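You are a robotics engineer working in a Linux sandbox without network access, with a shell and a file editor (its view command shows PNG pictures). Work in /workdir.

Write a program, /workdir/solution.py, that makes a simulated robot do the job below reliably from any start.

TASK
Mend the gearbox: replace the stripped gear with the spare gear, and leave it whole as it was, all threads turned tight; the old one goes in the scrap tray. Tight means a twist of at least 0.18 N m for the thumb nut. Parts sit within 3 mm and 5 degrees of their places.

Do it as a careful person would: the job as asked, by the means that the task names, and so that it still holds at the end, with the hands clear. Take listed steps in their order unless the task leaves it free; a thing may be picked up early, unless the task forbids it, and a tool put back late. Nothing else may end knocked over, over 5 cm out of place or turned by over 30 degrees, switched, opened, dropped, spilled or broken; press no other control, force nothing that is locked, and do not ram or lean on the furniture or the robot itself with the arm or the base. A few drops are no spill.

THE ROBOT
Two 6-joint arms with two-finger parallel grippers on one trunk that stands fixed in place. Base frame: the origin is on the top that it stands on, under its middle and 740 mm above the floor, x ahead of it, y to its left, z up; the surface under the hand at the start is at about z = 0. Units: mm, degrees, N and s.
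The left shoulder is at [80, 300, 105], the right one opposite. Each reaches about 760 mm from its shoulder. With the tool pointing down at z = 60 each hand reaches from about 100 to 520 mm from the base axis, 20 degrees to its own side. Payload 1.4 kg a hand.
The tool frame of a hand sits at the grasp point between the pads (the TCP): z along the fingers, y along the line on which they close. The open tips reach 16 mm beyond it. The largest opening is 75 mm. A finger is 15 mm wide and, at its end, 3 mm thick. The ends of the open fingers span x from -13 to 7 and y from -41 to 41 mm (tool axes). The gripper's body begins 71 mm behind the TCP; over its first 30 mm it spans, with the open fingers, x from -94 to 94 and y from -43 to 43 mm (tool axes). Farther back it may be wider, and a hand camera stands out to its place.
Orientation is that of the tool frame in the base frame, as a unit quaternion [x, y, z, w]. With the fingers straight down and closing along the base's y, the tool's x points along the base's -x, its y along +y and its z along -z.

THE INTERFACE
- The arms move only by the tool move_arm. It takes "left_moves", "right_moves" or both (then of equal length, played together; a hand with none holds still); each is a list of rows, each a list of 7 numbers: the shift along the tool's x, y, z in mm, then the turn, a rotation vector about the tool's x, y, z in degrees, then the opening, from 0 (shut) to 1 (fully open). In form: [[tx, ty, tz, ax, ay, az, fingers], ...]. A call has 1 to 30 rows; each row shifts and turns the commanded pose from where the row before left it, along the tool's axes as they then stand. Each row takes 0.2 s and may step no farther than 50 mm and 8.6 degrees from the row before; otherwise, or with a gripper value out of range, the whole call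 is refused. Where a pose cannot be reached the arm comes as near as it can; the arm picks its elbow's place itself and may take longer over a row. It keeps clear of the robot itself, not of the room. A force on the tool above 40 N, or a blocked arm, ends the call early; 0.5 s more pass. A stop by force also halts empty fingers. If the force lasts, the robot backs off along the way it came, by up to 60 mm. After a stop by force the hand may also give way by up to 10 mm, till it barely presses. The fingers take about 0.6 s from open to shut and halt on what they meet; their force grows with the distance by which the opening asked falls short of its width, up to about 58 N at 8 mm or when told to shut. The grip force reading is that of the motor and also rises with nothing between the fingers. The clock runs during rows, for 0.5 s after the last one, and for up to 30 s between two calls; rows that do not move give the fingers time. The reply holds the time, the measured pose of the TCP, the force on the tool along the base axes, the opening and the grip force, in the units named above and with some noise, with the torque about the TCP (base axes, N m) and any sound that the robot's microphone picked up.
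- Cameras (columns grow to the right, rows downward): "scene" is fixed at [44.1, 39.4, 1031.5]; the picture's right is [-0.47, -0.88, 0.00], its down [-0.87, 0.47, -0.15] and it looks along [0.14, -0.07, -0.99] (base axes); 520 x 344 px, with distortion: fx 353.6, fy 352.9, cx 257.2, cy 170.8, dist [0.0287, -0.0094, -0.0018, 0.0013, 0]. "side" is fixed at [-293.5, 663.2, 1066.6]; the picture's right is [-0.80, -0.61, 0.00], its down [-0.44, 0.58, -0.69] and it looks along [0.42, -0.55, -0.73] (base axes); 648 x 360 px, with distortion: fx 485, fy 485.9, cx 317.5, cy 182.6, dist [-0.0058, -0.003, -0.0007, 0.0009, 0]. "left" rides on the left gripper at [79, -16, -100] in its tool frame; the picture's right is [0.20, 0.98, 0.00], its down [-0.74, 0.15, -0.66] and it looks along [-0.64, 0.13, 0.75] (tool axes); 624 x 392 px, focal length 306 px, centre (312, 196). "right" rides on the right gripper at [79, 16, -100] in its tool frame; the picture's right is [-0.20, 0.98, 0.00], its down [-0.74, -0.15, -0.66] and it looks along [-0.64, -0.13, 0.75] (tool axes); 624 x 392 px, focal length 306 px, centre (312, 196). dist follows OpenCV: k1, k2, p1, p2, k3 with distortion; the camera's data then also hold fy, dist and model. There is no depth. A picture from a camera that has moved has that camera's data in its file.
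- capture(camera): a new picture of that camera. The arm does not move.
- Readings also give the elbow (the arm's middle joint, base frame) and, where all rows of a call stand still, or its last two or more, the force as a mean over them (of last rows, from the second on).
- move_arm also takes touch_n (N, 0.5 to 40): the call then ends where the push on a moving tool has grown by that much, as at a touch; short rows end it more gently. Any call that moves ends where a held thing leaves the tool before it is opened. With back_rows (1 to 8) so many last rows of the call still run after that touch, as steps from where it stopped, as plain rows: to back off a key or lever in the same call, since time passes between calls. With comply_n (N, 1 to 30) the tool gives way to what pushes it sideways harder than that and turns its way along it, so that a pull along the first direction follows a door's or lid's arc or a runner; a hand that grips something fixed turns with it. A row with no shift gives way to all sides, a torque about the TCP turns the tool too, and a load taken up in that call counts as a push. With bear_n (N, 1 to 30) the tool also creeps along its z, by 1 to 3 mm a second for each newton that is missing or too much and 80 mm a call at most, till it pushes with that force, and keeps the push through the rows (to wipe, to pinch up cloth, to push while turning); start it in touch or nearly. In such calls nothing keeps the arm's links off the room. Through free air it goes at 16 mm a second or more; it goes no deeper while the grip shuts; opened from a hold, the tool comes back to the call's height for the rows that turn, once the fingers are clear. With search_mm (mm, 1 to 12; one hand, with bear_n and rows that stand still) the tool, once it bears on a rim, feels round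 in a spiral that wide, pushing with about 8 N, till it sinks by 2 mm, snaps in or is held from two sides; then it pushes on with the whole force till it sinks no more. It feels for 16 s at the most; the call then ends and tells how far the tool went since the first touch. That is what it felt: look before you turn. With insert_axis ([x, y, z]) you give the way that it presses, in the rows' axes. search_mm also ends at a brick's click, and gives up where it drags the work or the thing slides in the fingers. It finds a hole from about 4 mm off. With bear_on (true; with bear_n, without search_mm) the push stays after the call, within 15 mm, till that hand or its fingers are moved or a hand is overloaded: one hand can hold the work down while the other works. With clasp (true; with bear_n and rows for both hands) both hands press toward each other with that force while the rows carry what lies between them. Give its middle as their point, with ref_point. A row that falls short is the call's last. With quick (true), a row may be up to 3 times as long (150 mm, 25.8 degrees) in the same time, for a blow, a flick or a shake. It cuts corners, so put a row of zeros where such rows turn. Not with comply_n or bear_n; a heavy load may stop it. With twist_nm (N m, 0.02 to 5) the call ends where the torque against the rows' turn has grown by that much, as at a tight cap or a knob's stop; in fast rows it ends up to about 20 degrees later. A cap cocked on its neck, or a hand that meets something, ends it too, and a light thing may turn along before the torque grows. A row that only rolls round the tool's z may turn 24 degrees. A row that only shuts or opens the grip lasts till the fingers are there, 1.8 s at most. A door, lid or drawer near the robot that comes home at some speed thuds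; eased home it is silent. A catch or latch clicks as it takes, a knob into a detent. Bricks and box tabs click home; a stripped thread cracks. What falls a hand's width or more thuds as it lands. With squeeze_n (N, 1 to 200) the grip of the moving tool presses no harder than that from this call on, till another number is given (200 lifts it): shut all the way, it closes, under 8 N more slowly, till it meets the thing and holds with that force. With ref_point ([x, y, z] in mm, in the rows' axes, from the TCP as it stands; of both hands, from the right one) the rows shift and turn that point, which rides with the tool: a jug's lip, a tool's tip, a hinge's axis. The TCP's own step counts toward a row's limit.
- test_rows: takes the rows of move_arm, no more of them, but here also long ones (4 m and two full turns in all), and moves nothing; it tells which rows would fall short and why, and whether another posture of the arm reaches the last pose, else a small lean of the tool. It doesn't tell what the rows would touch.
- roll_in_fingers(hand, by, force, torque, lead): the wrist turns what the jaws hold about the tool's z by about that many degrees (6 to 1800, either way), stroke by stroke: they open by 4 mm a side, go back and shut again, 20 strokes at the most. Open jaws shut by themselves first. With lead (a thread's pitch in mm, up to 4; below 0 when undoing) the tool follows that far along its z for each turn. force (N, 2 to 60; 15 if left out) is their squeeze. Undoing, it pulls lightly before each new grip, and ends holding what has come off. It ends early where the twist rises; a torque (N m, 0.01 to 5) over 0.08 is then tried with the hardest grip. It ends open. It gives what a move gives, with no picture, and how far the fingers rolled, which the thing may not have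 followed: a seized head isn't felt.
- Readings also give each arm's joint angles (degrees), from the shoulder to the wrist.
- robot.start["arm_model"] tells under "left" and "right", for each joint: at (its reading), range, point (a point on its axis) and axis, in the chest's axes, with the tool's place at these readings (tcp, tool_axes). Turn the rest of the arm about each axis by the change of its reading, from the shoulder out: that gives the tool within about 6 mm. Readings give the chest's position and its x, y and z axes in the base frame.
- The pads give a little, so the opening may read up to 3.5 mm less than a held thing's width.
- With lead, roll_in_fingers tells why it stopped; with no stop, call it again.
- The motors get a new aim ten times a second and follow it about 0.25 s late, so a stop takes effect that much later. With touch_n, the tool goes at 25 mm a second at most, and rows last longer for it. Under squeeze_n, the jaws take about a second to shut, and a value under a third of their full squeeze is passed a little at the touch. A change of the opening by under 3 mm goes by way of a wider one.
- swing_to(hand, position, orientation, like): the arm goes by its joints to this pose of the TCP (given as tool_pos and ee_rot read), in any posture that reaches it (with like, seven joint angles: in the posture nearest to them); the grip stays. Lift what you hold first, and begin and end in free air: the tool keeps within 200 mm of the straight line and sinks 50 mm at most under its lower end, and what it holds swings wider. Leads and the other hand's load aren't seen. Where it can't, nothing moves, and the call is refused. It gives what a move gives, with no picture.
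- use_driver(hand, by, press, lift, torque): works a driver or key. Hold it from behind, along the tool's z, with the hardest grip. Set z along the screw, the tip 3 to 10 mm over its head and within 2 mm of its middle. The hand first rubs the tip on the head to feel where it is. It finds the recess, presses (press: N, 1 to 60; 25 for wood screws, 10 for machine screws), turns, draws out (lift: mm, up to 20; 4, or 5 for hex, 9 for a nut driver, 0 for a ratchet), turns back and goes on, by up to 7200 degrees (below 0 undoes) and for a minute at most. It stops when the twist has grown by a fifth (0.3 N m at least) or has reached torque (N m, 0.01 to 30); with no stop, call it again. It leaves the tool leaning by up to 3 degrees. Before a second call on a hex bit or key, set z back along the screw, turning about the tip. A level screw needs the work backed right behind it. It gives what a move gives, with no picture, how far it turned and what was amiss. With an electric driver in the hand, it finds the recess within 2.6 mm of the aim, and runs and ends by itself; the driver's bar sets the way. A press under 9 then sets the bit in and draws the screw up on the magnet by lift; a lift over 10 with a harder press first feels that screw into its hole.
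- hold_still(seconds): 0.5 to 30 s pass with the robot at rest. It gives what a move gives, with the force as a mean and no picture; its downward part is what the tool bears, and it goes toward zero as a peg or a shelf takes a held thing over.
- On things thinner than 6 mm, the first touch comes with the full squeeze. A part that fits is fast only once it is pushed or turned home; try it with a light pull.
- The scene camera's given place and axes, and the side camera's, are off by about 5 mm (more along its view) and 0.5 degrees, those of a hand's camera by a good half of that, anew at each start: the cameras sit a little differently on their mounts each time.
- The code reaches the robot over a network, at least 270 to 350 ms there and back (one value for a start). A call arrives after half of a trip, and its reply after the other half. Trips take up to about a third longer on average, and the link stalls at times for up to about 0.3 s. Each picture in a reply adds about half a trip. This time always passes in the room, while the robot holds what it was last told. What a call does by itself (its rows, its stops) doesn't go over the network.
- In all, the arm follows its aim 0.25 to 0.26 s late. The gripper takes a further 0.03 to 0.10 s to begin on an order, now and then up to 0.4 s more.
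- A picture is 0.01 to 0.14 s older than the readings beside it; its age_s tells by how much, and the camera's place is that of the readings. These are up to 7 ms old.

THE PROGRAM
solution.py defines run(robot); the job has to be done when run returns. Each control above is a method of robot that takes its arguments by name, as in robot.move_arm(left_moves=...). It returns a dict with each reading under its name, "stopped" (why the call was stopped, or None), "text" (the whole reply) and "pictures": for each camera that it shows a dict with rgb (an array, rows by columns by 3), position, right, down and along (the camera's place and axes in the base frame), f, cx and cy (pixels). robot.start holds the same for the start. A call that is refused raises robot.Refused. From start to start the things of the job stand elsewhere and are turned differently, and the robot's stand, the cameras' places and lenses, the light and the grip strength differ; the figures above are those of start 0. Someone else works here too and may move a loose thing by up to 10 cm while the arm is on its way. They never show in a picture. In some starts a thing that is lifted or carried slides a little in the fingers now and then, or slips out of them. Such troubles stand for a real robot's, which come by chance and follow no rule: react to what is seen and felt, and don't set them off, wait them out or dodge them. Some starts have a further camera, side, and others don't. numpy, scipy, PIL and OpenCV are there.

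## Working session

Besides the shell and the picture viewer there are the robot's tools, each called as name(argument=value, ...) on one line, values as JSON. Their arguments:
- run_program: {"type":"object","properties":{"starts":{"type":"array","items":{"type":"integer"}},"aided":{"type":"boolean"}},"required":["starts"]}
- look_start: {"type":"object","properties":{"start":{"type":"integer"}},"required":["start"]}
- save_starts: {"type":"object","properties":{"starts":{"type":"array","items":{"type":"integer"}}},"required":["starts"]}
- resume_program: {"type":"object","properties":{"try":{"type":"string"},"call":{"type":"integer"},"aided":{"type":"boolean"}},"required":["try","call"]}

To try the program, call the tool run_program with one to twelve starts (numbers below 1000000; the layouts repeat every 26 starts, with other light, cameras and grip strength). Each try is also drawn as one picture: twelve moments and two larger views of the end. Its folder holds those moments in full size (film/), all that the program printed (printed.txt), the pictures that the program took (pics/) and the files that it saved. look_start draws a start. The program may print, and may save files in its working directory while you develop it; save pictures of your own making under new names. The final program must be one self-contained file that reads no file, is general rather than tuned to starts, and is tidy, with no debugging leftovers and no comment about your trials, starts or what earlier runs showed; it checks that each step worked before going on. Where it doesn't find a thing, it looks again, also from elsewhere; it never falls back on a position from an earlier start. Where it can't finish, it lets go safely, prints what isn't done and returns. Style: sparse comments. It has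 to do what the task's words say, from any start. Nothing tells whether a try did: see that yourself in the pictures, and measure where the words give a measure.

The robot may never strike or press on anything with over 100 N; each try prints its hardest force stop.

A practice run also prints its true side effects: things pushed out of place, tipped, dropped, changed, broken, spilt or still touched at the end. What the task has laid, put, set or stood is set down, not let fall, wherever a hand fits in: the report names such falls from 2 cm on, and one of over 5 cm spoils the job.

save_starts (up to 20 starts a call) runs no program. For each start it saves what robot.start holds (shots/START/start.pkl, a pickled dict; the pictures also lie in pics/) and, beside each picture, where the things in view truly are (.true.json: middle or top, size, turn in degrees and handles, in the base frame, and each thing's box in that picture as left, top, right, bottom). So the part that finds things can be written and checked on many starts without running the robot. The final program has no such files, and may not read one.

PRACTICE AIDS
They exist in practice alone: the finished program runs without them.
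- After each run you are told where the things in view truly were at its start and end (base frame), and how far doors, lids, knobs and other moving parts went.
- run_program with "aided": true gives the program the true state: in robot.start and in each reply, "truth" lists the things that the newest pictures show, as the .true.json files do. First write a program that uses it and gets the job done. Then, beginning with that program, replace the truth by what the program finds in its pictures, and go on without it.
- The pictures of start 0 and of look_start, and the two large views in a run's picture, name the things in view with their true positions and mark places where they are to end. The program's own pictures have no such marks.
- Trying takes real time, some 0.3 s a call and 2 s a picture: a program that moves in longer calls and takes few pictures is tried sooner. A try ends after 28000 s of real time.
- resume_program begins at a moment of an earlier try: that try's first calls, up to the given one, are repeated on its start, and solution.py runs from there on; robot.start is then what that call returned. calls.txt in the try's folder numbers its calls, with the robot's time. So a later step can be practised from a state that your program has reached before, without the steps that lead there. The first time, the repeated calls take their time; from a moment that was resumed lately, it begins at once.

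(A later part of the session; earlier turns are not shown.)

```bash
cd /workdir && sed -n 1,440p src/d_job.py
```

```text
# ---------------------------------------------------------------- the job

SQUEEZE = 45
STROKE, PITCH = 110, 1


class Thing:
    """From above it is a patch of some colour and size at a height. The fingers take it by a width at a height."""

    def __init__(self, name, model, patch, place=None, width=None, grip=None):
        self.name, self.model, self.patch, self.width, self.grip = name, model, patch, width, grip
        self.x, self.z = place or (0, 0)
        self.solids, self.pose, self.fitted = model(), None, False
        self.points, self.middle = np.vstack([solid.corners for solid in self.solids]), self.solids[0].corners.mean(0)
        self.colours = [{BLUE: 'blue', BRASS: 'brass'}.get(solid.stuff, patch[0]) for solid in self.solids]

    def about_middle(self, x):
        return pose(self.middle) @ delta(np.array(x)) @ pose(-self.middle)


class Job:
    def __init__(self, robot):
        self.robot = robot
        self.hands = [Hand(robot, side) for side in ('left', 'right')]
        self.cameras = [name for name in ('scene', 'side') if name in robot.start['pictures']]
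        self.nuts = [Thing('thumb nut', nut_model, ('brass', 10, 28, 26), (x, NUT_SEAT), 25, 19.5) for x in STUDS]
        self.plate = Thing('bearing plate', plate_model, ('blue_and_brass', 3, 168, 31), (GEAR_SHAFT, PLATE_SEAT), 17.5, 20.5)
        self.old = Thing('stripped gear', gear_model, ('brown', 15, 49, 46), (GEAR_SHAFT, DECK), 17, 33.5)
        self.spare = Thing('spare gear', gear_model, ('white', 15, 49, 46), (GEAR_SHAFT, DECK), 17, 33.5)
        self.tray = Thing('scrap tray', tray_model, ('red', 20, 122, 102))
        self.things = [*self.nuts, self.plate, self.old, self.spare, self.tray]
        for part in (*self.nuts, self.plate, self.old):
            part.fitted = True
        self.hand = self.box = None
        self.bare = np.zeros(GRID.shape[:2], np.uint8)

    # ------------------------------------------------------------ seeing

    def home(self, part):
        return self.box @ pose([part.x, 0, part.z])

    def gearbox(self):
        return frame_model() + [s for part in self.things if part.fitted for s in part.model(part.x, part.z)]

    def loose(self, but=None):
        if self.hand and self.hand.held and not self.hand.held.fitted:
            self.hand.held.pose = self.hand.tool @ self.hand.hold
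        return [thing for thing in self.things if not thing.fitted and thing.pose is not None and thing is not but]

    def scene(self, view, but=None):
        things = [(t.solids, t.pose) for t in self.loose(but) if not (t is self.tray and but is self.old)]
        return [(solids, inv(view.place) @ T) for solids, T in things + [(self.gearbox(), self.box)] * bool(but)]

    def overviews(self, pictures=None):
        """The fixed cameras' views; what they show of the bare table is kept."""
        views = []
        for name in self.cameras:
            view = View((pictures or self.robot.capture(camera=name)['pictures'])[name])
            view.table = view.table_tint()
            if name == 'scene':
                self.bare |= cv2.morphologyEx(view.plan('bare', 0), cv2.MORPH_OPEN, np.ones((3, 3), np.uint8))
            views.append(view)
        return views

    def over_gearbox(self, points, margin):
        return (np.abs((points[..., :2] - self.box[:2, 3]) @ self.box[:2, :2]) < np.array([86, 32]) + margin).all(-1)

    def relief(self, but=None, wary=False):
        """For each cell of the GRID, how high things stand there. What was not seen to be low rises steeply, or is tall."""
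        low = cv2.morphologyEx(self.bare, cv2.MORPH_CLOSE, np.ones((5, 5), np.uint8)) | self.over_gearbox(GRID, 45)
        depth = cv2.distanceTransform(np.pad(1 - low[1:-1, 1:-1], 1, constant_values=1), cv2.DIST_L2, 5) * GRID_STEP
        own_base = norm(GRID - self.hand.base, axis=2) < REST_RADIUS
        relief = np.float32((depth > 0) * (250 if wary else np.where(own_base, 15, 10 + 2 * depth)))
        for solids, T in [(self.gearbox(), self.box), *((thing.solids, thing.pose) for thing in self.loose(but))]:
            for X in (apply(T, solid.corners) for solid in solids):
                layer, hull = np.zeros_like(relief), cv2.convexHull(np.int32(cells(X)[::-1]).T)
                cv2.drawContours(layer, [hull], 0, X[:, 2].max(), 3 if solids is self.tray.solids else cv2.FILLED)
                relief = np.maximum(relief, layer)
        return relief

    def room(self, but=None, wary=True):
        """For each of the LEVELS and each cell, how far it is sideways to the nearest thing."""
        relief = self.relief(but, wary)
        return np.array([cv2.distanceTransform(np.uint8(relief <= max(z - 4, 0)), cv2.DIST_L2, 5) for z in LEVELS]) * GRID_STEP

    def spot_gearbox(self, view, close=False):
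        tries = [np.array([x, 0., 0, 0, 0, turn]) for x in (0, -25, 25) for turn in (0, -7, 7)][:9 if close else 1]
        sigma, reach = ([25, 25, 5, 2, 2, 8], 44) if close else ([15, 15, .1, .01, .01, 5], 8)
        for patch in view.patches('blue_and_brass', 55, 186, 80, .6 if close else .25):
            fits = [(view.fit(self.gearbox(), lambda x: inv(view.place) @ T @ delta(x), sigma, reach, tries=tries), T)
                    for T in (patch, patch @ spin(180))]
            match, T = max(fits, key=lambda fit: fit[0].count)
            if match.share > .45 and match.count > 100:
                T = T @ delta(match.x)
                return pose([*T[:2, 3], 0]) @ spin(bearing(T[:2, 0]))
        return None

    def candidates(self, thing, *views):
        """Where patches in the views suggest that the thing lies, the likeliest places first."""
        found, known = [], [(t.solids, t.pose) for t in self.loose(thing) if t.patch == thing.patch]
        for view in views:
            scene = [(solids, inv(view.place) @ T) for solids, T in [(self.gearbox(), self.box), *known]]
            for T in view.patches(*thing.patch):
                pixel = view.pixels(inv(view.place), raised(T, thing.patch[1])[None, :3, 3])
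                new = np.isinf(view.cast(scene, pixel)[0][0]) and all(norm(gap(T, E)[:2]) > 25 for E in found)
                if new and norm(T[:2, 3] - self.hand.base) < (720 if thing is self.tray else 560):
                    found.append(T)
        found.sort(key=lambda T: norm(T[:2, 3] - (self.box if thing.pose is None else thing.pose)[:2, 3]))
        if thing is self.plate:
            return [T @ spin(turn) @ pose([thing.x, 0, 0]) for T in found for turn in (0, 180)]
        return found

    def survey(self):
        views = self.overviews(self.robot.start['pictures'])
        for hand in self.hands:
            hand.rest()
        views = self.overviews() + views
        self.box = next((T for T in map(self.spot_gearbox, views) if T is not None), None)
        for hand in self.hands:
            if self.box is None:
                hand.check_camera()
                for azimuth in (0, 25, 50):
                    if self.box is None:
                        hand.travel(hand.around(220, -azimuth * hand.outward))
                        self.box = self.spot_gearbox(hand.look(), close=True)
                hand.rest()
        if self.box is None:
            raise Trouble('the gearbox was not found')
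        self.hand = min(self.hands, key=lambda hand: norm(hand.base - self.box[:2, 3]))
        self.hand.check_camera()
        self.calibrate()
        views = sorted(views + self.overviews(), key=lambda view: view.place[2, 2])
        for thing in (self.tray, self.spare):
            thing.pose = next(iter(self.candidates(thing, *views)), None)
            if thing.pose is None or thing is self.spare:
                self.find(thing)
            self.bare |= norm(GRID - thing.pose[:2, 3], axis=2) < .75 * thing.patch[2] + 10

    def fit_gearbox(self, view, box, wide):
        T, mount = self.hand.tool, self.hand.mount

        def place(x):
            return inv(T @ delta(x) @ mount) @ box
        if wide:
            tries = [np.array([0., 0, z, 0, 0, turn]) for z in (0, -8, 8) for turn in (0, -4, 4)]
            return view.fit(self.gearbox(), place, [10, 10, 10, 4, 4, 4], 44, self.scene(view), tries)
        return view.fit(self.gearbox(), place, [3, 3, 3, .6, .6, .6], 10, self.scene(view))

    def sight(self):
        """Take a picture and learn from the gearbox in it where the hand truly is."""
        hand = self.hand
        view = hand.look()
        if hand.sightings:
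            match = self.fit_gearbox(view, self.box, False) or self.fit_gearbox(view, self.box, True)
        else:
            both = [(self.fit_gearbox(view, box, True), box) for box in (self.box, self.box @ spin(180))]
            match, self.box = max(both, key=lambda fit: fit[0].count)
        if match:
            hand.learn(hand.tool @ delta(match.x), match.information)
            view.place = hand.tool @ hand.mount
        return view, match

    def calibrate(self):
        hand, seen = self.hand, 0
        for x, heading in ((0, 0), (50, -80), (-50, 80), (0, 35), (0, -35), (30, 0)):
            hand.travel(hand.upright(apply(self.box, [x, 0, TRAVEL_HEIGHT]), heading))
            seen += bool(self.sight()[1])
            if seen == 3:
                return
        raise Trouble('the gearbox was not recognised from close by')

    def match(self, thing, T, view, sigma, reach):
        fit = view.fit_gear if thing.model is gear_model else lambda *given: view.fit(thing.solids, *given)
        round_ = thing not in (self.plate, self.tray)
        sigma = [*sigma[:5], .01 if round_ else sigma[5]]
        match = fit(lambda x: inv(view.place) @ T @ delta(x), sigma, reach, self.scene(view, thing))
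        if thing is self.tray:
            match.enough = .5
        return match

    def measure(self, thing, view, sigma, reach, places=None, least=0):
        """Correct the thing's pose by the view, starting from the best of these places."""
        fits = [(self.match(thing, T, view, sigma, reach), T) for T in ([thing.pose] if places is None else places)]
        fits = [fit for fit in fits if fit[0].count >= least]
        match, T = max(fits, key=lambda fit: bool(fit[0]) * fit[0].count, default=(Match(None), None))
        if match:
            thing.pose = T @ delta(match.x)
        return match

    def recognise(self, thing, view, guess):
        """Whether the thing lies flat near the guess, or elsewhere in the view; its pose is then measured."""
        level = pose(apply(guess, thing.middle)) @ spin(bearing(guess[:2, 0])) @ pose(-thing.middle)
        if self.measure(thing, view, [8, 8, 4, .3, .3, 4], 20, [level, *self.candidates(thing, view)[:4]], 28):
            if self.inverted(thing, view):
                thing.pose = thing.pose @ thing.about_middle([0, 0, 0, 180, 0, 0])
            return True
        return False

    def inverted(self, thing, view):
        """Whether a nut's collar shows as a ring, or a gear's pinion as teeth, where the plain top should be."""
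        top = thing.points[:, 2].max()
        if thing.model is nut_model:
            return np.abs(np.diff(view.rings(thing.pose, np.arange(5.5, 10), top), axis=0)).mean() > .037
        return thing.model is gear_model and norm(np.fft.rfft(view.rings(thing.pose, (10, 11), top).mean(0))[13:16]) > 2.5

    def layers(self, part, view):
        evidence = {colour: view.evidence(colour, self.scene(view, part)) for colour in part.colours}
        return [evidence[colour] for colour in part.colours] + [2 * view.darkness()]

    def strays(self, part, *views):
        """Places, on the gearbox or on what was bare table, where the views show the part's colours and nothing known."""
        allowed, places = self.bare | self.over_gearbox(GRID, 60), []
        length, width = part.patch[2:]
        for view in views:
            pixels = view.pixels(inv(view.place), np.dstack([GRID, np.full(allowed.shape, 12)]))
            plan = np.uint8(sample(np.max(self.layers(part, view)[:-1], 0), pixels) > .5)
            count, labels = cv2.connectedComponents(cv2.morphologyEx(plan, cv2.MORPH_OPEN, disc(6)))
            for blob in (GRID[labels == label] for label in range(1, count)):
                point = blob.mean(0)
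                sized = 4 * width < len(blob) * GRID_STEP ** 2 < 4 * length * width and np.ptp(blob, axis=0).max() < 2.5 * length
                if sized and allowed[cells(blob)].mean() > .5 and all(norm(point - T[:2, 3]) > 30 for T in places):
                    places.append(pose([*point, 0]))
        return sorted(places, key=lambda T: norm(T[:2, 3] - (self.box if part.pose is None else part.pose)[:2, 3]))

    def make_out(self, part, point):
        """Find a part that lies anyhow from its silhouettes in three views."""
        hand, views = self.hand, []
        for heading in (-80, 0, 80):
            self.hover(point, heading)
            views.append(hand.look())
        layers = [self.layers(part, view) for view in views]
        X = np.mgrid[-72:73:4, -72:73:4, 6:110:6].reshape(3, -1).T + [*point, 0]
        votes = sum(sample(cv2.blur(np.max(own[:-1], 0), (part.patch[3],) * 2), view.pixels(inv(view.place), X))
                    for view, own in zip(views, layers))

        def score(T):
            return np.mean([view.weigh(own, part.solids, inv(view.place) @ T) for view, own in zip(views, layers)])
        tilts, moves = (0, 45, 90, 135, 180), np.diag([1, 1, 1, 4, 4, 0])[:5]
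        if part is self.plate:
            tilts, moves = (0, 120, 180, -120), np.diag([3, 1, 1, 4, 1, 1])
        fits = [(0, pose(X[votes.argmax()], rot([0, 0, yaw]) @ rot([tilt, 0, 0])) @ pose(-part.middle))
                for tilt in tilts for yaw in range(0, 360, 30)]
        for step, keep in ((4, 24), (2, 12), (1, 6), (.5, 1)):
            steps = [part.about_middle(step * move) for move in moves]
            fits = sorted((climb(score, T, steps) for _, T in fits), key=lambda fit: -fit[0])[:keep]
        area, T = fits[0]
        if area < 200 or self.relief(part)[cells(apply(T, part.middle))] > 105:
            return False
        part.pose = raised(T, max(0, -apply(T, part.points)[:, 2].min()))
        return True

    def track(self, part, view):
        """Correct the part's place across the line of sight, by its silhouette."""
        layers, eye = self.layers(part, view), apply(inv(part.pose), view.place[:3, 3])
        across = np.linalg.svd([eye - part.middle])[2][1:]
        for step in (6, 3, 1.5, .7):
            area, part.pose = climb(lambda T: view.weigh(layers, part.solids, inv(view.place) @ T), part.pose,
                                    [pose(step * way) for way in across])
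        return area > 80

    def guesses(self, thing):
        """Where to look for a thing, the likeliest places first."""
        hand = self.hand
        if thing.pose is not None:
            yield thing.pose
        for stand_aside in (hand.rest, lambda: hand.travel(hand.upright(raised(self.box, TRAVEL_HEIGHT)[:3, 3], 0))):
            stand_aside()
            views = self.overviews()
            places = self.candidates(thing, *views)[:3] + ([] if thing is self.tray else self.strays(thing, *views)[:3])
            yield from (T for T in places if norm(T[:2, 3] - hand.base) < (720 if thing is self.tray else 560))
        room = self.room(thing)[0]
        for azimuth in range(-60, 121, 30):
            for radius in (170, 300):
                point = hand.around(radius, -azimuth * hand.outward)[:2, 3]
                if room[cells(point)] > 25 and norm(point) > 160:
                    yield pose([*point, 0])

    def hover(self, point, heading):
        """Bring the open hand over the point, or as far toward it as nothing tall is in the way."""
        hand, relief = self.hand, self.relief()
        radius, azimuth = np.clip(norm(point - hand.base) - 15, REST_RADIUS, 480), hand.azimuth(point)
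        blocked = [r - 20 for r in np.arange(260, radius, 10) if relief[cells(hand.around(r, azimuth)[:3, 3])] > 105]
        with suppress(OutOfReach):
            hand.travel(hand.around(min([radius, *blocked]), azimuth, heading), opening=0 if hand.held else 1)

    def find(self, thing):
        """Bring the hand over a loose thing and measure its pose. Returns whether it was seen to stand as it should."""
        hand, tried = self.hand, []
        for guess, turn in zip(self.guesses(thing), cycle((0, 0, 40, -40))):
            point, heading = guess[:2, 3], 0
            if norm(point - hand.base) < 380:
                heading = np.clip(turn + (0 if thing is self.tray else self.roomiest(point, thing)[0]), -100, 100)
            self.hover(point, heading)
            view = hand.look()
            if self.recognise(thing, view, guess):
                return slant(thing.pose) < 90
            for point in [] if thing is self.tray else [T[:2, 3] for T in self.strays(thing, view)[:2]]:
                if norm(point - hand.base) < 540 and sum(norm(point - other) < 30 for other in tried) < 2:
                    tried.append(point)
                    if self.make_out(thing, point):
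                        flat = abs(thing.pose[2, 2]) > .85 and self.recognise(thing, hand.look(), thing.pose)
                        return flat and slant(thing.pose) < 90
        raise Trouble(f'the {thing.name} was not found')

    def check_hold(self, view):
        """Measure how the part sits in the fingers."""
        hand, part = self.hand, self.hand.held
        part.pose = hand.tool @ hand.hold
        match = self.measure(part, view, [2, 2, 2, 1.5, 1.5, 3], 10) or self.measure(part, view, [5, 5, 5, 8, 8, 8], 26)
        if match:
            hand.hold = inv(hand.tool) @ part.pose
        return match

    def on_pin(self, part):
        """Look whether the part is on its pins; its pose is then measured."""
        hand, last = self.hand, part.pose
        part.fitted, part.pose = False, self.home(part)
        for turn in (0, 30):
            hand.travel(hand.upright(apply(self.box, [.8 * part.x, 0, 135]), self.crosswise + turn), opening=1)
            view, seen = self.sight()
            places = [raised(self.home(part), height) for height in (0, 5)]
            if seen and self.measure(part, view, [.5, .5, 3, 1, 1, .5], 6, places):
                if norm(gap(self.home(part), part.pose)[:2]) < 2.5:
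                    part.fitted = True
                    return True
        part.pose = last
        return False

    def seated(self, part):
        return part.pose[2, 3] < part.z + 1.5

    def leave_seated(self, part):
        self.let_go()
        self.hand.move(raised(self.hand.tool, 30), step=10)
        return self.on_pin(part) and self.seated(part)

    # ------------------------------------------------------------ taking and leaving

    def yaw(self, T):
        return bearing(T[:2, 0]) - self.hand.azimuth(T[:3, 3])

    @property
    def crosswise(self):
        """The heading at which the camera looks across the gearbox."""
        return wrap(self.yaw(self.box) + 90, 180)

    def misgrip(self):
        """How far the hand would be turned from crosswise, and tilted, were the held part in its place."""
        T = self.over_place(STUD_TOP, self.crosswise)
        return wrap(self.hand.heading(T) - self.crosswise), slant(T @ DOWN)

    def clearances(self, room, T, points):
        X = apply(T, points)
        return room[(np.clip(np.searchsorted(LEVELS, X[:, 2], 'right') - 1, 0, None), *cells(X))]

    def crowding(self, room, T, points):
        """From 0, where these points of the tool have room to spare at T, to more than 1, where they meet something."""
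        near = np.clip(1 - self.clearances(room, T, points) / 25, 0, 1) ** 2
        wrist = apply(T, [0, 0, -140])[:2]
        return near.max() + near.mean() + max(0, 1 - norm(wrist) / 130)

    def roomiest(self, point, but):
        """Headings, by how well the hand, low over this point, keeps clear of what stands about."""
        room, points = self.room(but), hand_points(40)
        return sorted(range(-105, 106, 15), key=lambda heading: abs(heading) / 2000
                      + self.crowding(room, self.hand.upright(np.r_[point, 20], heading), points))

    def laying(self, part, hold, width):
        """The tilt nearest to upright at which the part can be set down, and the tool's way for it in the frame of its place.

        A long part is stood on its far end and swung down; it turns between the pads."""
        tool, points = inv(hold), hand_points(width + 15)
        lean, axis = slant(tool @ DOWN), np.cross(tool[:3, 2], [0, 0, -1])
        axis /= norm(axis) + 1e-9

        def tipped(tilt):
            R = rot(axis * tilt)
            foot = part.points[(part.points @ R[2]).argmin()]
            return pose([*foot[:2], 0] - R @ foot, R) @ tool
        tilt = next((t for t in np.arange(max(0, lean - 80), lean, 3) if apply(tipped(t), points)[:, 2].min() > -1), lean)
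        way = [tipped(tilt)]
        if apply(way[0], PAD)[2] > 60:
            for share in np.linspace(.1, 1, 10):
                R = rot(axis * (tilt + share ** 2 * (lean - tilt - 15))) @ tool[:3, :3]
                way.append(pose(apply(tipped(tilt + share * (3 - tilt)), PAD), R) @ pose(-PAD))
        return tilt, way

    def free_spot(self):
        """A place for the held part with room round it, on a short way to its seat."""
        hand, part = self.hand, self.hand.held
        tilt, way = self.laying(part, hand.hold, hand.span)
        room, home, tool = self.room(part), apply(self.home(part), part.points[::4]), way[-1]
        points = apply(inv(tool), np.vstack([part.points, *(apply(E, hand_points(hand.span + 15)) for E in way[::10])]))

        def cost(T):
            shift = apply(T, part.points[::4]) - home if part is self.plate else (T - self.home(part))[:3, 3]
            over = self.over_gearbox(home + np.linspace(0, 1, 16)[:, None, None] * shift, 12).any(1).mean()
            outward = circle(1, hand.azimuth(T[:3, 3]))[0] @ (T @ way[0])[:2, 2]
            posture = 400 * abs(outward) if tilt > 20 else abs(hand.heading(T @ tool)) / 5
            return norm(shift[..., :2], axis=-1).max() * (1 + 3 * over) + 600 * self.crowding(room, T @ tool, points) + posture

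        spots = GRID[::8, ::8].reshape(-1, 2)
        spots = spots[(np.abs(norm(spots - hand.base, axis=1) - 275) < 95) & (room[0][cells(spots)] > 30)]
        spots = spots[np.argsort(norm(spots - self.home(part)[:2, 3], axis=1))[:250]]
        options = [pose([*spot, 0]) @ spin(hand.azimuth(spot) + heading + 90 - bearing(tool[:2, 1]))
                   for spot in spots for heading in range(-90, 91, 18)]
        options = (T for T in sorted(options, key=cost)[::2]
                   if self.crowding(room, T @ tool, points) < .7 and all(hand.attains(T @ E) for E in way[::5]))
        for T in islice(options, 20):
            if all(hand.reaches(T @ E) for E in way[::10]):
                return T
        raise Trouble(f'there is no room on the table for the {part.name}')

    def grasp_pose(self, part, T, heading, lean=0):
        hand = self.hand
        if part is hand.held:
            yaw = bearing((hand.upright(T[:3, 3], heading) @ hand.hold)[:2, 0])
            return pose(T[:3, 3]) @ spin(yaw) @ inv(hand.hold)
        return hand.upright(T[:3, 3] + [0, 0, part.grip - 9], heading) @ pose(R=rot([0, lean, 0])) @ pose([-1.5, 0, -9])

    def carry(self, T):
        """Take the held part to T: low over the table and by the shortest way across the gearbox, in case it slips."""
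        hand = self.hand
        relief = np.clip(cv2.dilate(self.relief(hand.held), disc(28)), TRAY_RIM, 105)
        part = apply(hand.hold, hand.held.points)
        points = np.vstack([part, hand_points(hand.width)])

        def skim(E):
            X = apply(E, points)
            return raised(E, (relief[cells(X)] + 10 - X[:, 2]).max())

        def risk(way):
            falls = [E[2, 3] + 300 * self.over_gearbox(apply(E, part), 8).any() for E in way]
            unreachable = not all(REST_RADIUS < norm(E[:2, 3] - hand.base) and abs(hand.heading(E)) < 112 for E in way[1:-1])
            return sum(fall * norm(gap(A, B)) for fall, A, B in zip(falls, way, way[1:])) + 1e6 * unreachable

        ways = [hand.route(hand.tool, T)]
        for end, other, order in ((hand.tool, T, 1), (T, hand.tool, -1)):
```

```bash
cd /workdir && sed -n 441,880p src/d_job.py
```

```text
            if self.over_gearbox(end[:3, 3], 12):
                for direction in circle(8, bearing(self.box[:2, 0])):
                    leg = [pose([*(distance * direction), 0]) @ end for distance in range(0, 130, 20)]
                    leg = leg[:1 + sum(skim(E)[2, 3] > skim(leg[-1])[2, 3] + 5 for E in leg)]
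                    ways.append((leg[:-1] + hand.route(leg[-1], other))[::order])
        way = min(([skim(E) for E in way] for way in ways), key=risk)
        way = [skim(hand.stance(skim(E))[0]) for E in swivel(hand.tool, way[0]) + way + swivel(T, way[-1])[::-1]]
        heights = maximum_filter1d([E[2, 3] for E in way], 3)
        hand.follow([*(raised(E, height - E[2, 3]) for E, height in zip(way, heights)), T], step=25)

    def height(self):
        return (self.hand.tool @ self.hand.hold)[2, 3]

    def close_on(self, part, width=None):
        hand = self.hand
        hand.span = width or part.width
        hand.grip(0, squeeze_n=SQUEEZE)
        if abs(hand.width - hand.span + 1) > min(3.5, hand.span / 2):
            hand.grip(hand.span + 15)
            raise Trouble(f'no grip on the {part.name}')
        hand.held, hand.hold = part, inv(hand.tool) @ part.pose

    def let_go(self):
        hand = self.hand
        part, hand.held = hand.held, None
        part.pose = hand.tool @ hand.hold
        hand.grip(hand.span + 15)

    def lower(self, T, limit):
        """Go down from T till the held part stands on something, but no more than limit."""
        hand, top = self.hand, T[2, 3]
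        while hand.tool[2, 3] > top - limit:
            before = hand.tool[2, 3]
            hand.move(raised(T, before - top - 7), step=2.5)
            if hand.tool[2, 3] > before - 1.5:
                hand.move(raised(T, hand.tool[2, 3] - top - 2))
                return
        raise Trouble(f'there is nothing under the {hand.held.name} to set it on')

    def park(self):
        hand, part = self.hand, self.hand.held
        for _ in range(3):
            place = self.free_spot()
            tilt, way = self.laying(part, hand.hold, hand.span)
            self.carry(raised(place @ way[0], 34))
            if not tilt and self.check_hold(hand.look()):
                way = self.laying(part, hand.hold, hand.span)[1]
            self.lower(raised(place @ way[0], 14), 32)
            height = hand.tool[2, 3] - way[0][2, 3]
            if height < 10:
                if way[1:]:
                    hand.move(*[raised(place @ E, height - 2) for E in way[1:]], step=12, turn=5)
                self.let_go()
                back = hand.tool @ pose([0, 0, -20])
                hand.move(back, raised(back, 15))
                if not tilt:
                    self.recognise(part, hand.look(), part.pose)
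                return
            self.bare[norm(GRID - place[:2, 3], axis=2) < 40] = 0
        raise Trouble(f'the {part.name} could not be set down')

    def approach(self, part):
        """The best heading and lean at which the arm gets to a part that stands upright, or None."""
        hand, headings = self.hand, self.roomiest(part.pose[:2, 3], part)
        room, points = self.room(part, wary=False), hand_points(part.width + 15)
        if part is self.plate:
            usual = self.crosswise + self.yaw(part.pose) - self.yaw(self.box)
            headings += [heading for heading in wrap(usual + np.array([0, 180])) if abs(heading) < 105]
            headings.sort(key=lambda heading: abs(wrap(heading - usual, 180)) + abs(wrap(heading - usual)) / 6)
        for lean, heading in product((0, 15, -15, 30, -30), headings):
            T = self.grasp_pose(part, part.pose, heading, lean)
            with suppress(OutOfReach):
                if self.clearances(room, hand.stance(T)[0], points).min() > 3 and hand.reaches(T):
                    return heading, lean
        return None

    def take_up(self, part, way):
        hand = self.hand
        hand.travel(raised(self.grasp_pose(part, part.pose, *way), 50), opening=(part.width + 15) / 75)
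        for height, tolerance in ((20, 1), (0, .6), (0, .6)):
            if not self.measure(part, hand.look(), [4, 4, 3, .3, .3, 3], 14):
                raise Trouble(f'the {part.name} is no longer where it was seen')
            T = self.grasp_pose(part, part.pose, *way)
            hand.settle(raised(T, height), tolerance)
        self.close_on(part)
        hand.move(raised(T, 25), step=8)
        self.check_hold(hand.look())

    def any_grasp(self, part):
        """For a part that lies anyhow: the tool's pose in its frame, the hold that results, and the width."""
        hand, room, options = self.hand, self.room(part, wary=False), []
        grasps = [grasp for solid in part.solids for grasp in solid.grasps()]
        for (jaws, width), roll, skew in product(grasps, range(0, 360, 10), (0, -20, 20)):
            square = part.pose @ jaws @ pose(R=rot([0, roll, 0]))
            T, wide = square @ pose(R=rot([skew, 0, 0])) @ pose(-PAD), hand_points(width + 15)
            if slant(T @ DOWN) > 55:
                continue
            lowest = apply(T, wide)[:, 2].min()
            for lift in range(max(0, int(2.5 - lowest)), 7, 3):
                tool, hold = inv(part.pose) @ raised(T, lift), inv(raised(square @ pose(-PAD), lift)) @ part.pose
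                fingers = np.vstack([apply(tool, wide), apply(inv(hold), hand_points(width + 5))])
                fingers = fingers[norm(fingers - jaws[:3, 3], axis=1) < 50]
                if any(solid.contains(fingers) for solid in part.solids):
                    continue
                if self.clearances(room, raised(T, lift), wide).min() > 2:
                    cost = max(10, self.laying(part, hold, width)[0]) + 2 * lift + abs(skew) + slant(T @ DOWN) / 8 - width / 5
                    options.append((cost + 30 * self.crowding(room, raised(T, lift), wide) + 4 * T[2, 0] ** 2 - 4 * T[2, 0], tool, hold, width))
                break
        options = (option[1:] for option in sorted(options, key=lambda option: option[0])
                   if all(hand.attains(raised(part.pose @ option[1], height)) for height in (0, 60)))
        for tool, hold, width in islice(options, 25):
            if hand.reaches(part.pose @ tool):
                return tool, hold, width
        raise Trouble(f'the {part.name} lies where the fingers do not get at it')

    def rescue(self, part):
        """Take a part that has fallen over or into a tight place, and set it down in the open, nearer to upright."""
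        hand, back = self.hand, pose([0, 0, -22])
        tool, hold, width = self.any_grasp(part)
        hand.travel(raised(part.pose @ tool @ back, 110), opening=(width + 15) / 75)
        hand.move(raised(part.pose @ tool @ back, 10))
        for _ in range(2):
            hand.settle(part.pose @ tool @ back, 1.5, 4)
            if not self.track(part, hand.look()):
                raise Trouble(f'the {part.name} is no longer where it was seen')
        hand.settle(part.pose @ tool, 1.2, 4)
        self.close_on(part, width)
        hand.hold = hand.hold @ tool @ hold
        hand.move(raised(hand.tool, 25), step=8)
        self.park()

    def set_right(self, part):
        """See that a loose part stands on the table where the fingers get at it. Returns the approach."""
        for _ in range(7):
            way = self.find(part) and part.pose[2, 3] < 20 and self.approach(part)
            if way:
                return way
            self.rescue(part)
        raise Trouble(f'the {part.name} could not be set upright')

    def fetch(self, part):
        """Take up a loose part; if the grip is of no use for fitting it, set it down elsewhere and take it anew."""
        for _ in range(3):
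            self.take_up(part, self.set_right(part))
            turn, tilt = self.misgrip()
            if part is self.old or abs(turn) < 35 and tilt < 8:
                return
            self.park()
        raise Trouble(f'there is no good grip on the {part.name}')

    def take_out(self, part):
        hand = self.hand
        T = self.grasp_pose(part, part.pose, self.crosswise)
        hand.travel(raised(T, 22), opening=(part.width + 13) / 75)
        self.sight()
        hand.settle(raised(T, 12), 1)
        hand.settle(T, .6)
        self.sight()
        hand.settle(T, .6)
        self.close_on(part)
        lift = STUD_TOP + 10 - part.pose[2, 3]
        hand.move(*[raised(T, height) for height in np.linspace(0, lift, int(lift / 4))[1:]], step=3)
        if self.height() < STUD_TOP + 1:
            hand.move(T, step=3)
            raise Trouble(f'the {part.name} sticks')
        part.fitted = False
        self.check_hold(self.sight()[0])

    def pick(self, part):
        if not part.fitted:
            self.fetch(part)
        elif part in self.nuts:
            self.unscrew(part)
        else:
            self.take_out(part)

    # ------------------------------------------------------------ the thumb nuts

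    def stroke(self, nut, first, last, press=0, **options):
        """Swing the hand round the nut from one heading to another; a nut that is held follows its thread."""
        hand = self.hand
        lead = PITCH / 360 if hand.held else 0
        way = [self.grasp_pose(nut, raised(nut.pose, lead * (heading - first) - press), heading)
               for heading in np.linspace(first, last, int(abs(last - first) / 17) + 2)[1:]]
        stopped = hand.move(*way, turn=20, quick=True, **options)
        reached = hand.heading(hand.tool) if stopped else last
        nut.pose = raised(nut.pose, max(lead * (reached - first), NUT_SEAT - nut.pose[2, 3]))
        return reached, stopped

    def grip_nut(self, nut, heading):
        hand = self.hand
        hand.travel(raised(self.grasp_pose(nut, nut.pose, heading), 20), opening=(nut.width + 16) / 75)
        self.sight()
        hand.settle(raised(self.grasp_pose(nut, nut.pose, heading), 12), 2.5)
        self.close_round(nut, heading)

    def close_round(self, nut, heading):
        if self.hand.settle(self.grasp_pose(nut, nut.pose, heading), 1.2) > 3.5:
            raise Trouble('the fingers do not get round the thumb nut')
        self.close_on(nut)

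    def regrip(self, nut, first, last):
        hand = self.hand
        hand.held = None
        hand.move(self.grasp_pose(nut, nut.pose, first))
        hand.grip(nut.width + 16)
        self.stroke(nut, first, last, press=-1)
        self.close_round(nut, last)

    def pull_off(self, nut, heading):
        for pull, rise in ((11, 4.5), (18, 9)):
            self.hand.move(self.grasp_pose(nut, raised(nut.pose, pull), heading), step=6)
            if self.height() < nut.pose[2, 3] + rise:
                return False
        nut.fitted = False
        return True

    def unscrew(self, nut):
        """At the end of its thread the nut stops turning and has to be pulled off."""
        self.grip_nut(nut, -STROKE)
        for _ in range(16):
            near_end = nut.pose[2, 3] > NUT_SEAT + 3
            heading, _ = self.stroke(nut, -STROKE, STROKE, **(dict(twist_nm=.2) if near_end else {}))
            if near_end and self.pull_off(nut, heading):
                return
            self.regrip(nut, heading, -STROKE)
        raise Trouble('a thumb nut does not come off')

    def tighten(self, nut, start):
        """Turn on in small steps with the full grip. The twist that is read includes the wrist's friction."""
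        hand, twists = self.hand, np.zeros(0)
        hand.grip(0, squeeze_n=200)
        for heading in np.arange(start - 3, max(start - 52, -STROKE - 5), -3):
            hand.move(self.grasp_pose(nut, nut.pose, heading))
            twists = np.r_[twists, hand.reading('wrist_torque')[2]]
            if twists[-1] > .7 or (twists > .3).sum() > 6 and (twists > .45).sum() > 1:
                return True
        return False

    def screw(self, nut, heading):
        hand = self.hand
        for _ in range(16):
            press = 2 if nut.pose[2, 3] > NUT_SEAT + 4 else 0
            heading, stopped = self.stroke(nut, heading, -STROKE, press, twist_nm=.25)
            if stopped and self.tighten(nut, heading):
                hand.move(self.grasp_pose(nut, nut.pose, hand.heading(hand.tool)))
                return
            self.regrip(nut, hand.heading(hand.tool), STROKE)
            heading = STROKE
        raise Trouble('a thumb nut does not get tight')

    # ------------------------------------------------------------ fitting

    def over_place(self, height, heading, offset=(0, 0)):
        part = self.hand.held
        goal = self.box @ pose([part.x + offset[0], offset[1], height])
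        return goal @ inv(self.hand.hold) if part is self.plate else self.grasp_pose(part, goal, heading)

    def thread_on(self, top, depth, heading):
        """Bring the held part down till its pins, whose tops are at this height, are that deep in its holes."""
        hand, part = self.hand, self.hand.held
        holes = [[x - part.x, 0, 0] for x in STUDS] if part is self.plate else [[0, 0, 0]]
        self.carry(self.over_place(top + 12, heading))
        for offset in [(0, 0), (0, 0), *(1.3 * circle(5))]:
            for clear in (12, 8):
                self.check_hold(self.sight()[0])
                hand.settle(self.over_place(top + clear, heading, offset), .8, 4, points=apply(hand.hold, holes))
            if not self.check_hold(self.sight()[0]):
                raise Trouble(f'the {part.name} was not recognised in the fingers')
            for _ in range(14):
                height = self.height()
                if height < top - depth:
                    part.pose, part.fitted = raised(self.home(part), height - part.z), True
                    return
                off = hand.miss(self.over_place(height, heading, offset), apply(hand.hold, holes))
                step = .6 if height > top and height - top < 3 * off else 2.2
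                hand.correct(self.over_place(height - min(step, 7 - hand.strain()), heading, offset), step=2)
            hand.move(self.over_place(top + 12, heading), step=4)
        raise Trouble(f'the {part.name} does not go onto its pins')

    def push(self, heading):
        """Lower the held part toward its seat till it gets there or meets something."""
        seat = self.hand.held.z
        while True:
            before = self.height()
            self.hand.move(self.over_place(max(before - 8, seat - 5), heading), step=2.5)
            if self.height() < seat + 1 or self.height() > before - 1.5:
                return self.height() < seat + 1.5

    def mesh(self, heading):
        """Twist the gear to and fro under a light push till it has sunk into the teeth on both sides."""
        turn = first_mesh = 0
        for following in (5, 10, 15, 8, 0, -5, -10, -15, -22, -12, 0, 12, 22, 10, 0):
            if self.push(heading + turn):
                break
            if self.height() > DECK + 7.2:
                first_mesh = following
            turn = following
            self.hand.move(self.over_place(self.height() - 6, heading + turn), turn=1.5)
        self.hand.move(self.over_place(DECK - 3, heading + first_mesh), turn=2)

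    # ------------------------------------------------------------ the steps

    def remove(self, part):
        if part.fitted:
            self.pick(part)
            self.park()
        else:
            self.set_right(part)

    def over_tray(self, height):
        """The pose at which the held part is this high over the tray's middle."""
        hand, middle = self.hand, self.tray.pose[:3, 3]
        T = hand.stance(hand.upright(middle + [0, 0, hand.held.grip + height], 0))[0]
        T[:2, 3] += middle[:2] - apply(T @ hand.hold, [0, 0, 13])[:2]
        return T

    def in_tray(self):
        plan = self.hand.look().plan('brown', 18)
        inside = (np.abs(apply(inv(self.tray.pose), np.dstack([GRID, plan]))[..., :2]) < [60, 50]).all(2)
        return (plan & inside).sum() * GRID_STEP ** 2 > 500

    def scrap(self, gear):
        idle = self.hands[self.hand is self.hands[0]]
        idle.rest(beside=self.tray.pose[:2, 3])
        self.find(self.tray)
        if gear.fitted or not self.in_tray():
            self.pick(gear)
            self.lay_in_tray()
        self.hand.draw_in()
        idle.rest()

    def lay_in_tray(self):
        hand = self.hand
        for _ in range(3):
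            self.carry(self.over_tray(45))
            if self.measure(self.tray, hand.look(), [6, 6, 4, .3, .3, 4], 20):
                break
            self.find(self.tray)
        else:
            raise Trouble('the scrap tray is no longer where it was seen')
        T = self.over_tray(24)
        hand.move(raised(T, 21), T)
        self.lower(T, 40)
        if self.height() > self.tray.pose[2, 3] + 22:
            hand.move(raised(T, 40))
            raise Trouble('the stripped gear does not go down into the tray')
        self.let_go()
        hand.move(raised(hand.tool, 60))
        if not self.in_tray():
            raise Trouble('the stripped gear is not in the tray')

    def install(self, part):
        hand, heading = self.hand, self.crosswise
        if part.fitted and self.seated(part):
            return
        self.pick(part)
        if part is self.plate:
            self.thread_on(STUD_TOP, 3, heading)
            self.push(heading)
        else:
            self.thread_on(SHAFT_TOP, 4, heading)
            self.mesh(heading)
        if not self.leave_seated(part):
            raise Trouble(f'the {part.name} is not down on its seat')

    def fasten(self, nut):
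        if nut.fitted:
            heading = STROKE
            self.grip_nut(nut, heading)
        else:
            heading = self.crosswise
            self.fetch(nut)
            self.thread_on(STUD_TOP, 1.5, heading)
        self.screw(nut, heading)
        if not self.leave_seated(nut):
            if nut.fitted:
                self.unscrew(nut)
            raise Trouble('a thumb nut got tight above its seat')

    def recover(self, part):
        """Get the hand empty and clear, and find out whether the part is on the gearbox."""
        hand = self.hand
        if hand.held and hand.held.fitted:
            self.let_go()
        if hand.held:
            self.park()
        else:
            hand.grip(part.width + 15)
            hand.move(raised(hand.tool, 25), step=10)
            self.on_pin(part)

    def attempt(self, step, part, tries=6):
        for count in range(tries):
            try:
                if count:
                    self.recover(part)
                return step(part)
            except Trouble as trouble:
                print(f'{trouble}; {"trying again" if count < tries - 1 else "giving up"}')
        raise Trouble(f'the {part.name} could not be handled')

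    def mend(self):
        steps = [(self.remove, nut, 'take off a thumb nut') for nut in self.nuts]
        steps += [(self.remove, self.plate, 'lift off the bearing plate'), (self.scrap, self.old, 'scrap the stripped gear'),
                  (self.install, self.spare, 'fit the spare gear'), (self.install, self.plate, 'put the bearing plate back')]
        steps += [(self.fasten, nut, 'tighten a thumb nut') for nut in self.nuts[::-1]]
        try:
            self.survey()
            for part in self.things:
                if part.fitted:
                    part.pose = self.home(part)
            while steps:
                self.attempt(*steps[0][:2])
                steps.pop(0)
        except Trouble as trouble:
            print(f'Stopped: {trouble}. Not done: {", ".join(step[2] for step in steps)}.')
        self.withdraw()

    def withdraw(self):
        hand = self.hand
        try:
            if hand and hand.held:
                self.recover(hand.held)
            if hand:
                hand.rest()
        except Trouble as trouble:
            print(f'The hand could not be withdrawn: {trouble}.')


def run(robot):
    Job(robot).mend()
```

```bash
cd /workdir && cat src/z_dev.py src/zz_drop.py ed.py lg.py calls.py
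```

```text
import pickle, os, sys, time, traceback
np.set_printoptions(precision=2, suppress=True, linewidth=200)
LOG = []; TXT = []
class Spy:
    def __init__(s, robot):
        s.r = robot; s.start = robot.start; s.Refused = robot.Refused; s.calls = 0; s.truth = robot.start.get('truth'); s.clock = robot.start['clock']
    def __getattr__(s, name):
        def call(**kw):
            r = getattr(s.r, name)(**kw); s.calls += 1; s.clock = r.get('clock', s.clock)
            if r.get('truth'): s.truth = r['truth']
            e = dict(call=s.calls, name=name, kw=kw, r={k: v for k, v in r.items() if k != 'pictures'}, where=[f.name for f in traceback.extract_stack()[-16:-1] if f.name != 'g'])
            if r.get('pictures'): e['r']['pictures'] = {k: dict(p, rgb=cv2.imencode('.png', p['rgb'])[1]) for k, p in r['pictures'].items()}
            j = JOB[0]
            if j and j.hand:
                h = next((h for h in j.hands if h.side == kw.get('camera')), j.hand)
                if name == 'capture': e.update(tool=h.tool, mount=h.mount, width=h.width, table=h.table, box=j.box, hold=h.hold, held=h.held and j.things.index(h.held), parts=[(p.pose, p.fitted) for p in j.things])
            LOG.append(e)
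            extra = [l for l in r['text'].split('\n') if l and not l.startswith(('left_', 'right_', 'chest', 'clock', 'stops so', 'right joints', 'left joints'))]
            if extra and name not in ('capture', 'test_rows'): (say if any(w in str(extra) for w in ('twist', 'torque grew', 'left the tool')) else loud)('  !!', extra)
            return r
        return call
JOB = [None]; SPY = [None]; real_print = print
def say(*a): TXT.append(' '.join(map(str, (f'[{SPY[0].calls} {SPY[0].clock:.0f}s]', *a))))
def loud(*a):
    if not SPY[0]: return real_print(*a)
    say(*a); real_print(TXT[-1][:150])
print = loud
def true(name, near=None):
    ts = [t for t in SPY[0].truth or [] if t['name'] == name]
    if near is not None: ts.sort(key=lambda t: norm(np.array(t['centre'][:2]) - near[:2]))
    return ts and (ts[0]['centre'], ts[0]['yaw'], ts[0]['tilt'])
def trace(cls, name, show, before=None):
    f = getattr(cls, name)
    def g(self, *a, **k):
        if before and SPY[0]: before(self, *a, **k)
        r = f(self, *a, **k); s = SPY[0] and show(self, r, *a, **k)
        if s is not None: say(name, *s)
        return r
    g.__name__ = name
    setattr(cls, name, g)
def snapshot(job):
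    ix = lambda o, L: next((i for i, p in enumerate(L) if p is o), None)
    return pickle.dumps(dict(hands=[{k: v for k, v in h.__dict__.items() if k not in ('kin', 'robot', 'reply', 'held')} | dict(kin=h.kin.__dict__, held=ix(h.held, job.things), reply={k: v for k, v in h.reply.items() if k != 'pictures'}) for h in job.hands],
        hand=ix(job.hand, job.hands), parts=[{k: v for k, v in p.__dict__.items() if k not in ('model', 'solids', 'points', 'middle', 'colours')} for p in job.things], rest={k: v for k, v in job.__dict__.items() if isinstance(v, (np.ndarray, int, float, str, tuple))} | dict(cameras=job.cameras)))
def save(job):
    os.makedirs('states', exist_ok=True); import zlib
    open(f'states/{SPY[0].calls}.pkl', 'wb').write(zlib.compress(snapshot(job))); STATES[SPY[0].calls] = zlib.compress(snapshot(job))
STATES = {}
def load(robot, run, call):
    import zlib
    st = pickle.loads(zlib.decompress(pickle.load(open(f'/workdir/runs/{run}/states.pkl', 'rb'))[call])); shot = pickle.load(open('/workdir/shots/0/start.pkl', 'rb'))
    class R: start = shot
    job = Job(R); job.robot = robot
    for h, d in zip(job.hands, st['hands']):
        h.kin.__dict__.update(d.pop('kin')); h.__dict__.update(d); h.robot = robot; h.held = None if h.held is None else job.things[h.held]
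    job.hand = None if st['hand'] is None else job.hands[st['hand']]
    for p, d in zip(job.things, st['parts']): p.__dict__.update({k: v for k, v in d.items() if k not in ('patch', 'width', 'grip')})
    job.__dict__.update(st['rest'])
    return job
def save(job):
    import zlib; STATES[SPY[0].calls] = zlib.compress(snapshot(job))
def dump():
    pickle.dump(LOG, open('log.pkl', 'wb')); pickle.dump(STATES, open('states.pkl', 'wb')); open('trace.txt', 'w').write('\n'.join(TXT) + '\n')
def begin(label):
    def before(s, *a, **k): save(s); say('==', label, *[p.name for p in a if isinstance(p, Thing)])
    return before
for name in ('remove', 'scrap', 'install', 'fasten', 'recover', 'park', 'find', 'screw', 'rescue'): trace(Job, name, lambda *a, **k: None, begin(name))
trace(Job, 'sight', lambda s, r, *a, **k: (f'{r[1].share:.2f} {r[1].count}', r[1].x))
trace(Job, 'measure', lambda s, r, p, *a, **k: (p.name, bool(r), f'{r.share:.2f} {r.count}', r.x, *([] if p.pose is None else [p.pose[:3, 3], f'tilt {slant(p.pose):.1f}', true(p.name, p.pose[:3, 3])])))
trace(Hand, 'settle', lambda s, r, *a, **k: (f'{r:.2f}', s.lag))
trace(Hand, 'check_camera', lambda s, r: (s.mount[:3, 3], s.table))
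trace(Job, 'close_on', lambda s, r, p, *a: (p.name, s.hand.width, s.hand.reading('grasp_force'), s.hand.hold[:3, 3]))
trace(Job, 'stroke', lambda s, r, n, *a, **k: s.hand.held and ((s.hand.tool @ s.hand.hold)[:3, 3] - n.pose[:3, 3], s.hand.reading('wrist_force'), s.hand.reading('wrist_torque')[2], s.hand.width))
trace(Job, 'pull_off', lambda s, r, n, h: (r, (s.hand.tool @ s.hand.hold)[:3, 3] - n.pose[:3, 3], true('thumb nut', n.pose[:3, 3])))
trace(Job, 'tighten', lambda s, r, n, h: (r, round(h), round(s.hand.heading(s.hand.tool)), s.hand.reading('wrist_torque')[2], n.pose[2, 3].round(1)))
trace(Job, 'push', lambda s, r, h: (r, round(h), s.height().round(1), s.hand.reading('wrist_force')))
trace(Job, 'thread_on', lambda s, r, *a: (s.height().round(1), s.hand.reading('wrist_force')))
trace(Job, 'lower', lambda s, r, *a: (apply(s.hand.tool @ s.hand.hold, s.hand.held.points)[:, 2].min().round(1), s.hand.reading('wrist_force'), s.hand.tool[:3, 3], f'{slant(s.hand.tool @ DOWN):.0f}'))
trace(Job, 'free_spot', lambda s, r, *a: (r[:3, 3], round(s.laying(s.hand.held, s.hand.hold, s.hand.span)[0])))
trace(Job, 'make_out', lambda s, r, p, point: (p.name, r, point, *([apply(p.pose, p.middle), round(slant(p.pose)), true(p.name, p.pose[:3, 3])] if r else [])))
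trace(Job, 'track', lambda s, r, p, v: (r, apply(p.pose, p.middle), true(p.name, p.pose[:3, 3])))
trace(Job, 'inverted', lambda s, r, p, v: (p.name, true(p.name, p.pose[:3, 3])) if r else None)
trace(Job, 'in_tray', lambda s, r: (r,))
trace(Job, 'any_grasp', lambda s, r, p: (f'w {r[2]:.0f} lean {slant(p.pose @ r[0] @ DOWN):.0f} cam {(p.pose @ r[0])[2, 0]:.1f} heading {s.hand.heading(p.pose @ r[0]):.0f}', apply(inv(r[1]), PAD), s.hand.solve(p.pose @ r[0])))
trace(Job, 'approach', lambda s, r, p: (p.pose[:2, 3], r))
trace(Job, 'survey', lambda s, r: (s.box[:2, 3], bearing(s.box[:2, 0]).round(1), s.spare.pose[:2, 3], s.tray.pose[:2, 3], s.hand.errors))
def run(robot):
    robot = SPY[0] = Spy(robot); job = JOB[0] = Job(robot)
    try: job.mend(); loud('end')
    finally: dump()


import random
DROP = dict(left=None, high=True, count={})
LIMIT = {'thumb nut': 4, 'spare gear': 2, 'bearing plate': 2, 'stripped gear': 1}
_getattr = Spy.__getattr__
def __getattr__(s, name):
    call = _getattr(s, name)
    if name != 'move_arm': return call
    def move(**kw):
        job = JOB[0]; h = job.hand; key = h and h.side + '_moves'
        if h and not h.held: DROP['left'] = None
        if not (h and DROP['left'] is not None and key in kw and h.held and not h.held.fitted and kw[key][-1][6] == 0): return call(**kw)
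        rows, T = [list(r) for r in kw[key]], h.command
        for k, row in enumerate(rows):
            T = T @ delta(row[:6]); X = (h.tool @ inv(h.read) @ T @ h.hold)[:3, 3]
            if (X[2] > 50) == DROP['high']: DROP['left'] -= 1
            if DROP['left'] < 0: break
        else: return call(**kw)
        DROP['left'] = None; name = h.held.name; k = max(k - 1, 0); DROP['count'][name] = DROP['count'].get(name, 0) + 1
        rows = (rows + [[0] * 7] * 6)[:min(k + 6, 30)]; rows = [list(r) for r in rows]
        for row in rows[k:k + 2]: row[6] = (h.width + 4) / 75
        r = call(**{**kw, key: rows}); r = dict(s.hold_still(seconds=2)); s.capture(camera='scene')
        others = [t.pose[:3, 3] if not t.fitted else job.home(t)[:3, 3] for t in job.things if t.name == name and t is not h.held and t.pose is not None]
        ts = [t for t in s.truth if t['name'] == name and all(norm(t['centre'][:2] - o[:2]) > 16 for o in others)]
        loud('DROP', name, apply(inv(job.box), X).round().astype(int), '->', *([apply(inv(job.box), ts[0]['centre']).round().astype(int), ts[0]['tilt']] if ts else ['unseen']))
        r['stopped'] = 'the held thing left the tool'
        return r
    return move
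Spy.__getattr__ = __getattr__
def arm(job, T):
    name = job.hand.held.name
    if DROP['count'].get(name, 0) < LIMIT[name] and 'rescue' not in [f.name for f in traceback.extract_stack()] and random.random() < .6:
        DROP.update(high=True, left=random.randint(0, 14))
trace(Job, 'carry', lambda *a: None, arm)
_run = run
def run(robot):
    random.seed(int(robot.start['pictures']['scene']['rgb'].sum()))
    _run(robot)
def sub(f, a, b):
    s=open(f).read(); assert s.count(a)==1, (f, a, s.count(a)); open(f,'w').write(s.replace(a,b))
def between(f, a, b, new):
    s=open(f).read(); i=s.index(a); j=s.index(b, i); open(f,'w').write(s[:i]+new+s[j:])
J='src/d_job.py'; H='src/c_hand.py'; V='src/b_vis.py'; G='src/a_geo.py'; Z='src/z_dev.py'
import pickle, cv2, numpy as np
def log(run):
    L = pickle.load(open(f'/workdir/runs/{run}/log.pkl','rb'))
    for e in L:
        for p in e['r'].get('pictures', {}).values(): p['rgb'] = cv2.imdecode(p['rgb'], 1)
    return L
def pics(L): return {e['call']: e for e in L if e['name']=='capture'}
def pic(e): return e['r']['pictures'][e['kw']['camera']]
def sheet(ims, cols, name='v/a.png', labels=None):
    h=max(i.shape[0] for i in ims); w=max(i.shape[1] for i in ims); rows=-(-len(ims)//cols)
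    out=np.zeros((rows*h, cols*w,3),np.uint8)
    for k,i in enumerate(ims):
        out[k//cols*h:k//cols*h+i.shape[0], k%cols*w:k%cols*w+i.shape[1]]=i[:,:,::-1]
        if labels: cv2.putText(out,str(labels[k]),(k%cols*w+4,k//cols*h+16),0,.55,(0,0,255),2)
    cv2.imwrite('/workdir/'+name,out)
if __name__=='__main__':
    import sys
    P=pics(log(sys.argv[1]))
    if len(sys.argv)==2: print([(k,e['where'][-3:]) for k,e in P.items()])
    else: 
        ks=[int(k) for k in sys.argv[2:]]; sheet([pic(P[k])['rgb'] for k in ks], 3 if len(ks)>4 else 2, labels=ks)
import lg, sys, pickle
L=pickle.load(open(f'/workdir/runs/{sys.argv[1]}/log.pkl','rb')); a,b=int(sys.argv[2]),int(sys.argv[3]); name=sys.argv[4] if len(sys.argv)>4 else None
for e in L[a-1:b]:
    side='right' if 'right_moves' in e['kw'] else 'left'; r=e['r']
    if e['name']=='capture': print(e['call'],'capture',e['kw']['camera']); continue
    print(e['call'], '/'.join(w for w in e['where'] if w not in ('through','play','attempt','mend','run'))[-40:], len(e['kw'].get(side+'_moves',[])), r.get(side+'_tool_pos'), r.get(side+'_joint angles'), 'w',r.get(side+'_width'), r.get(side+'_grasp_force'), r.get(side+'_wrist_force'), r.get(side+'_wrist_torque')[2], *[(t['centre'],t['yaw'],t['tilt']) for t in r.get('truth',[]) if name and name in t['name']])
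```

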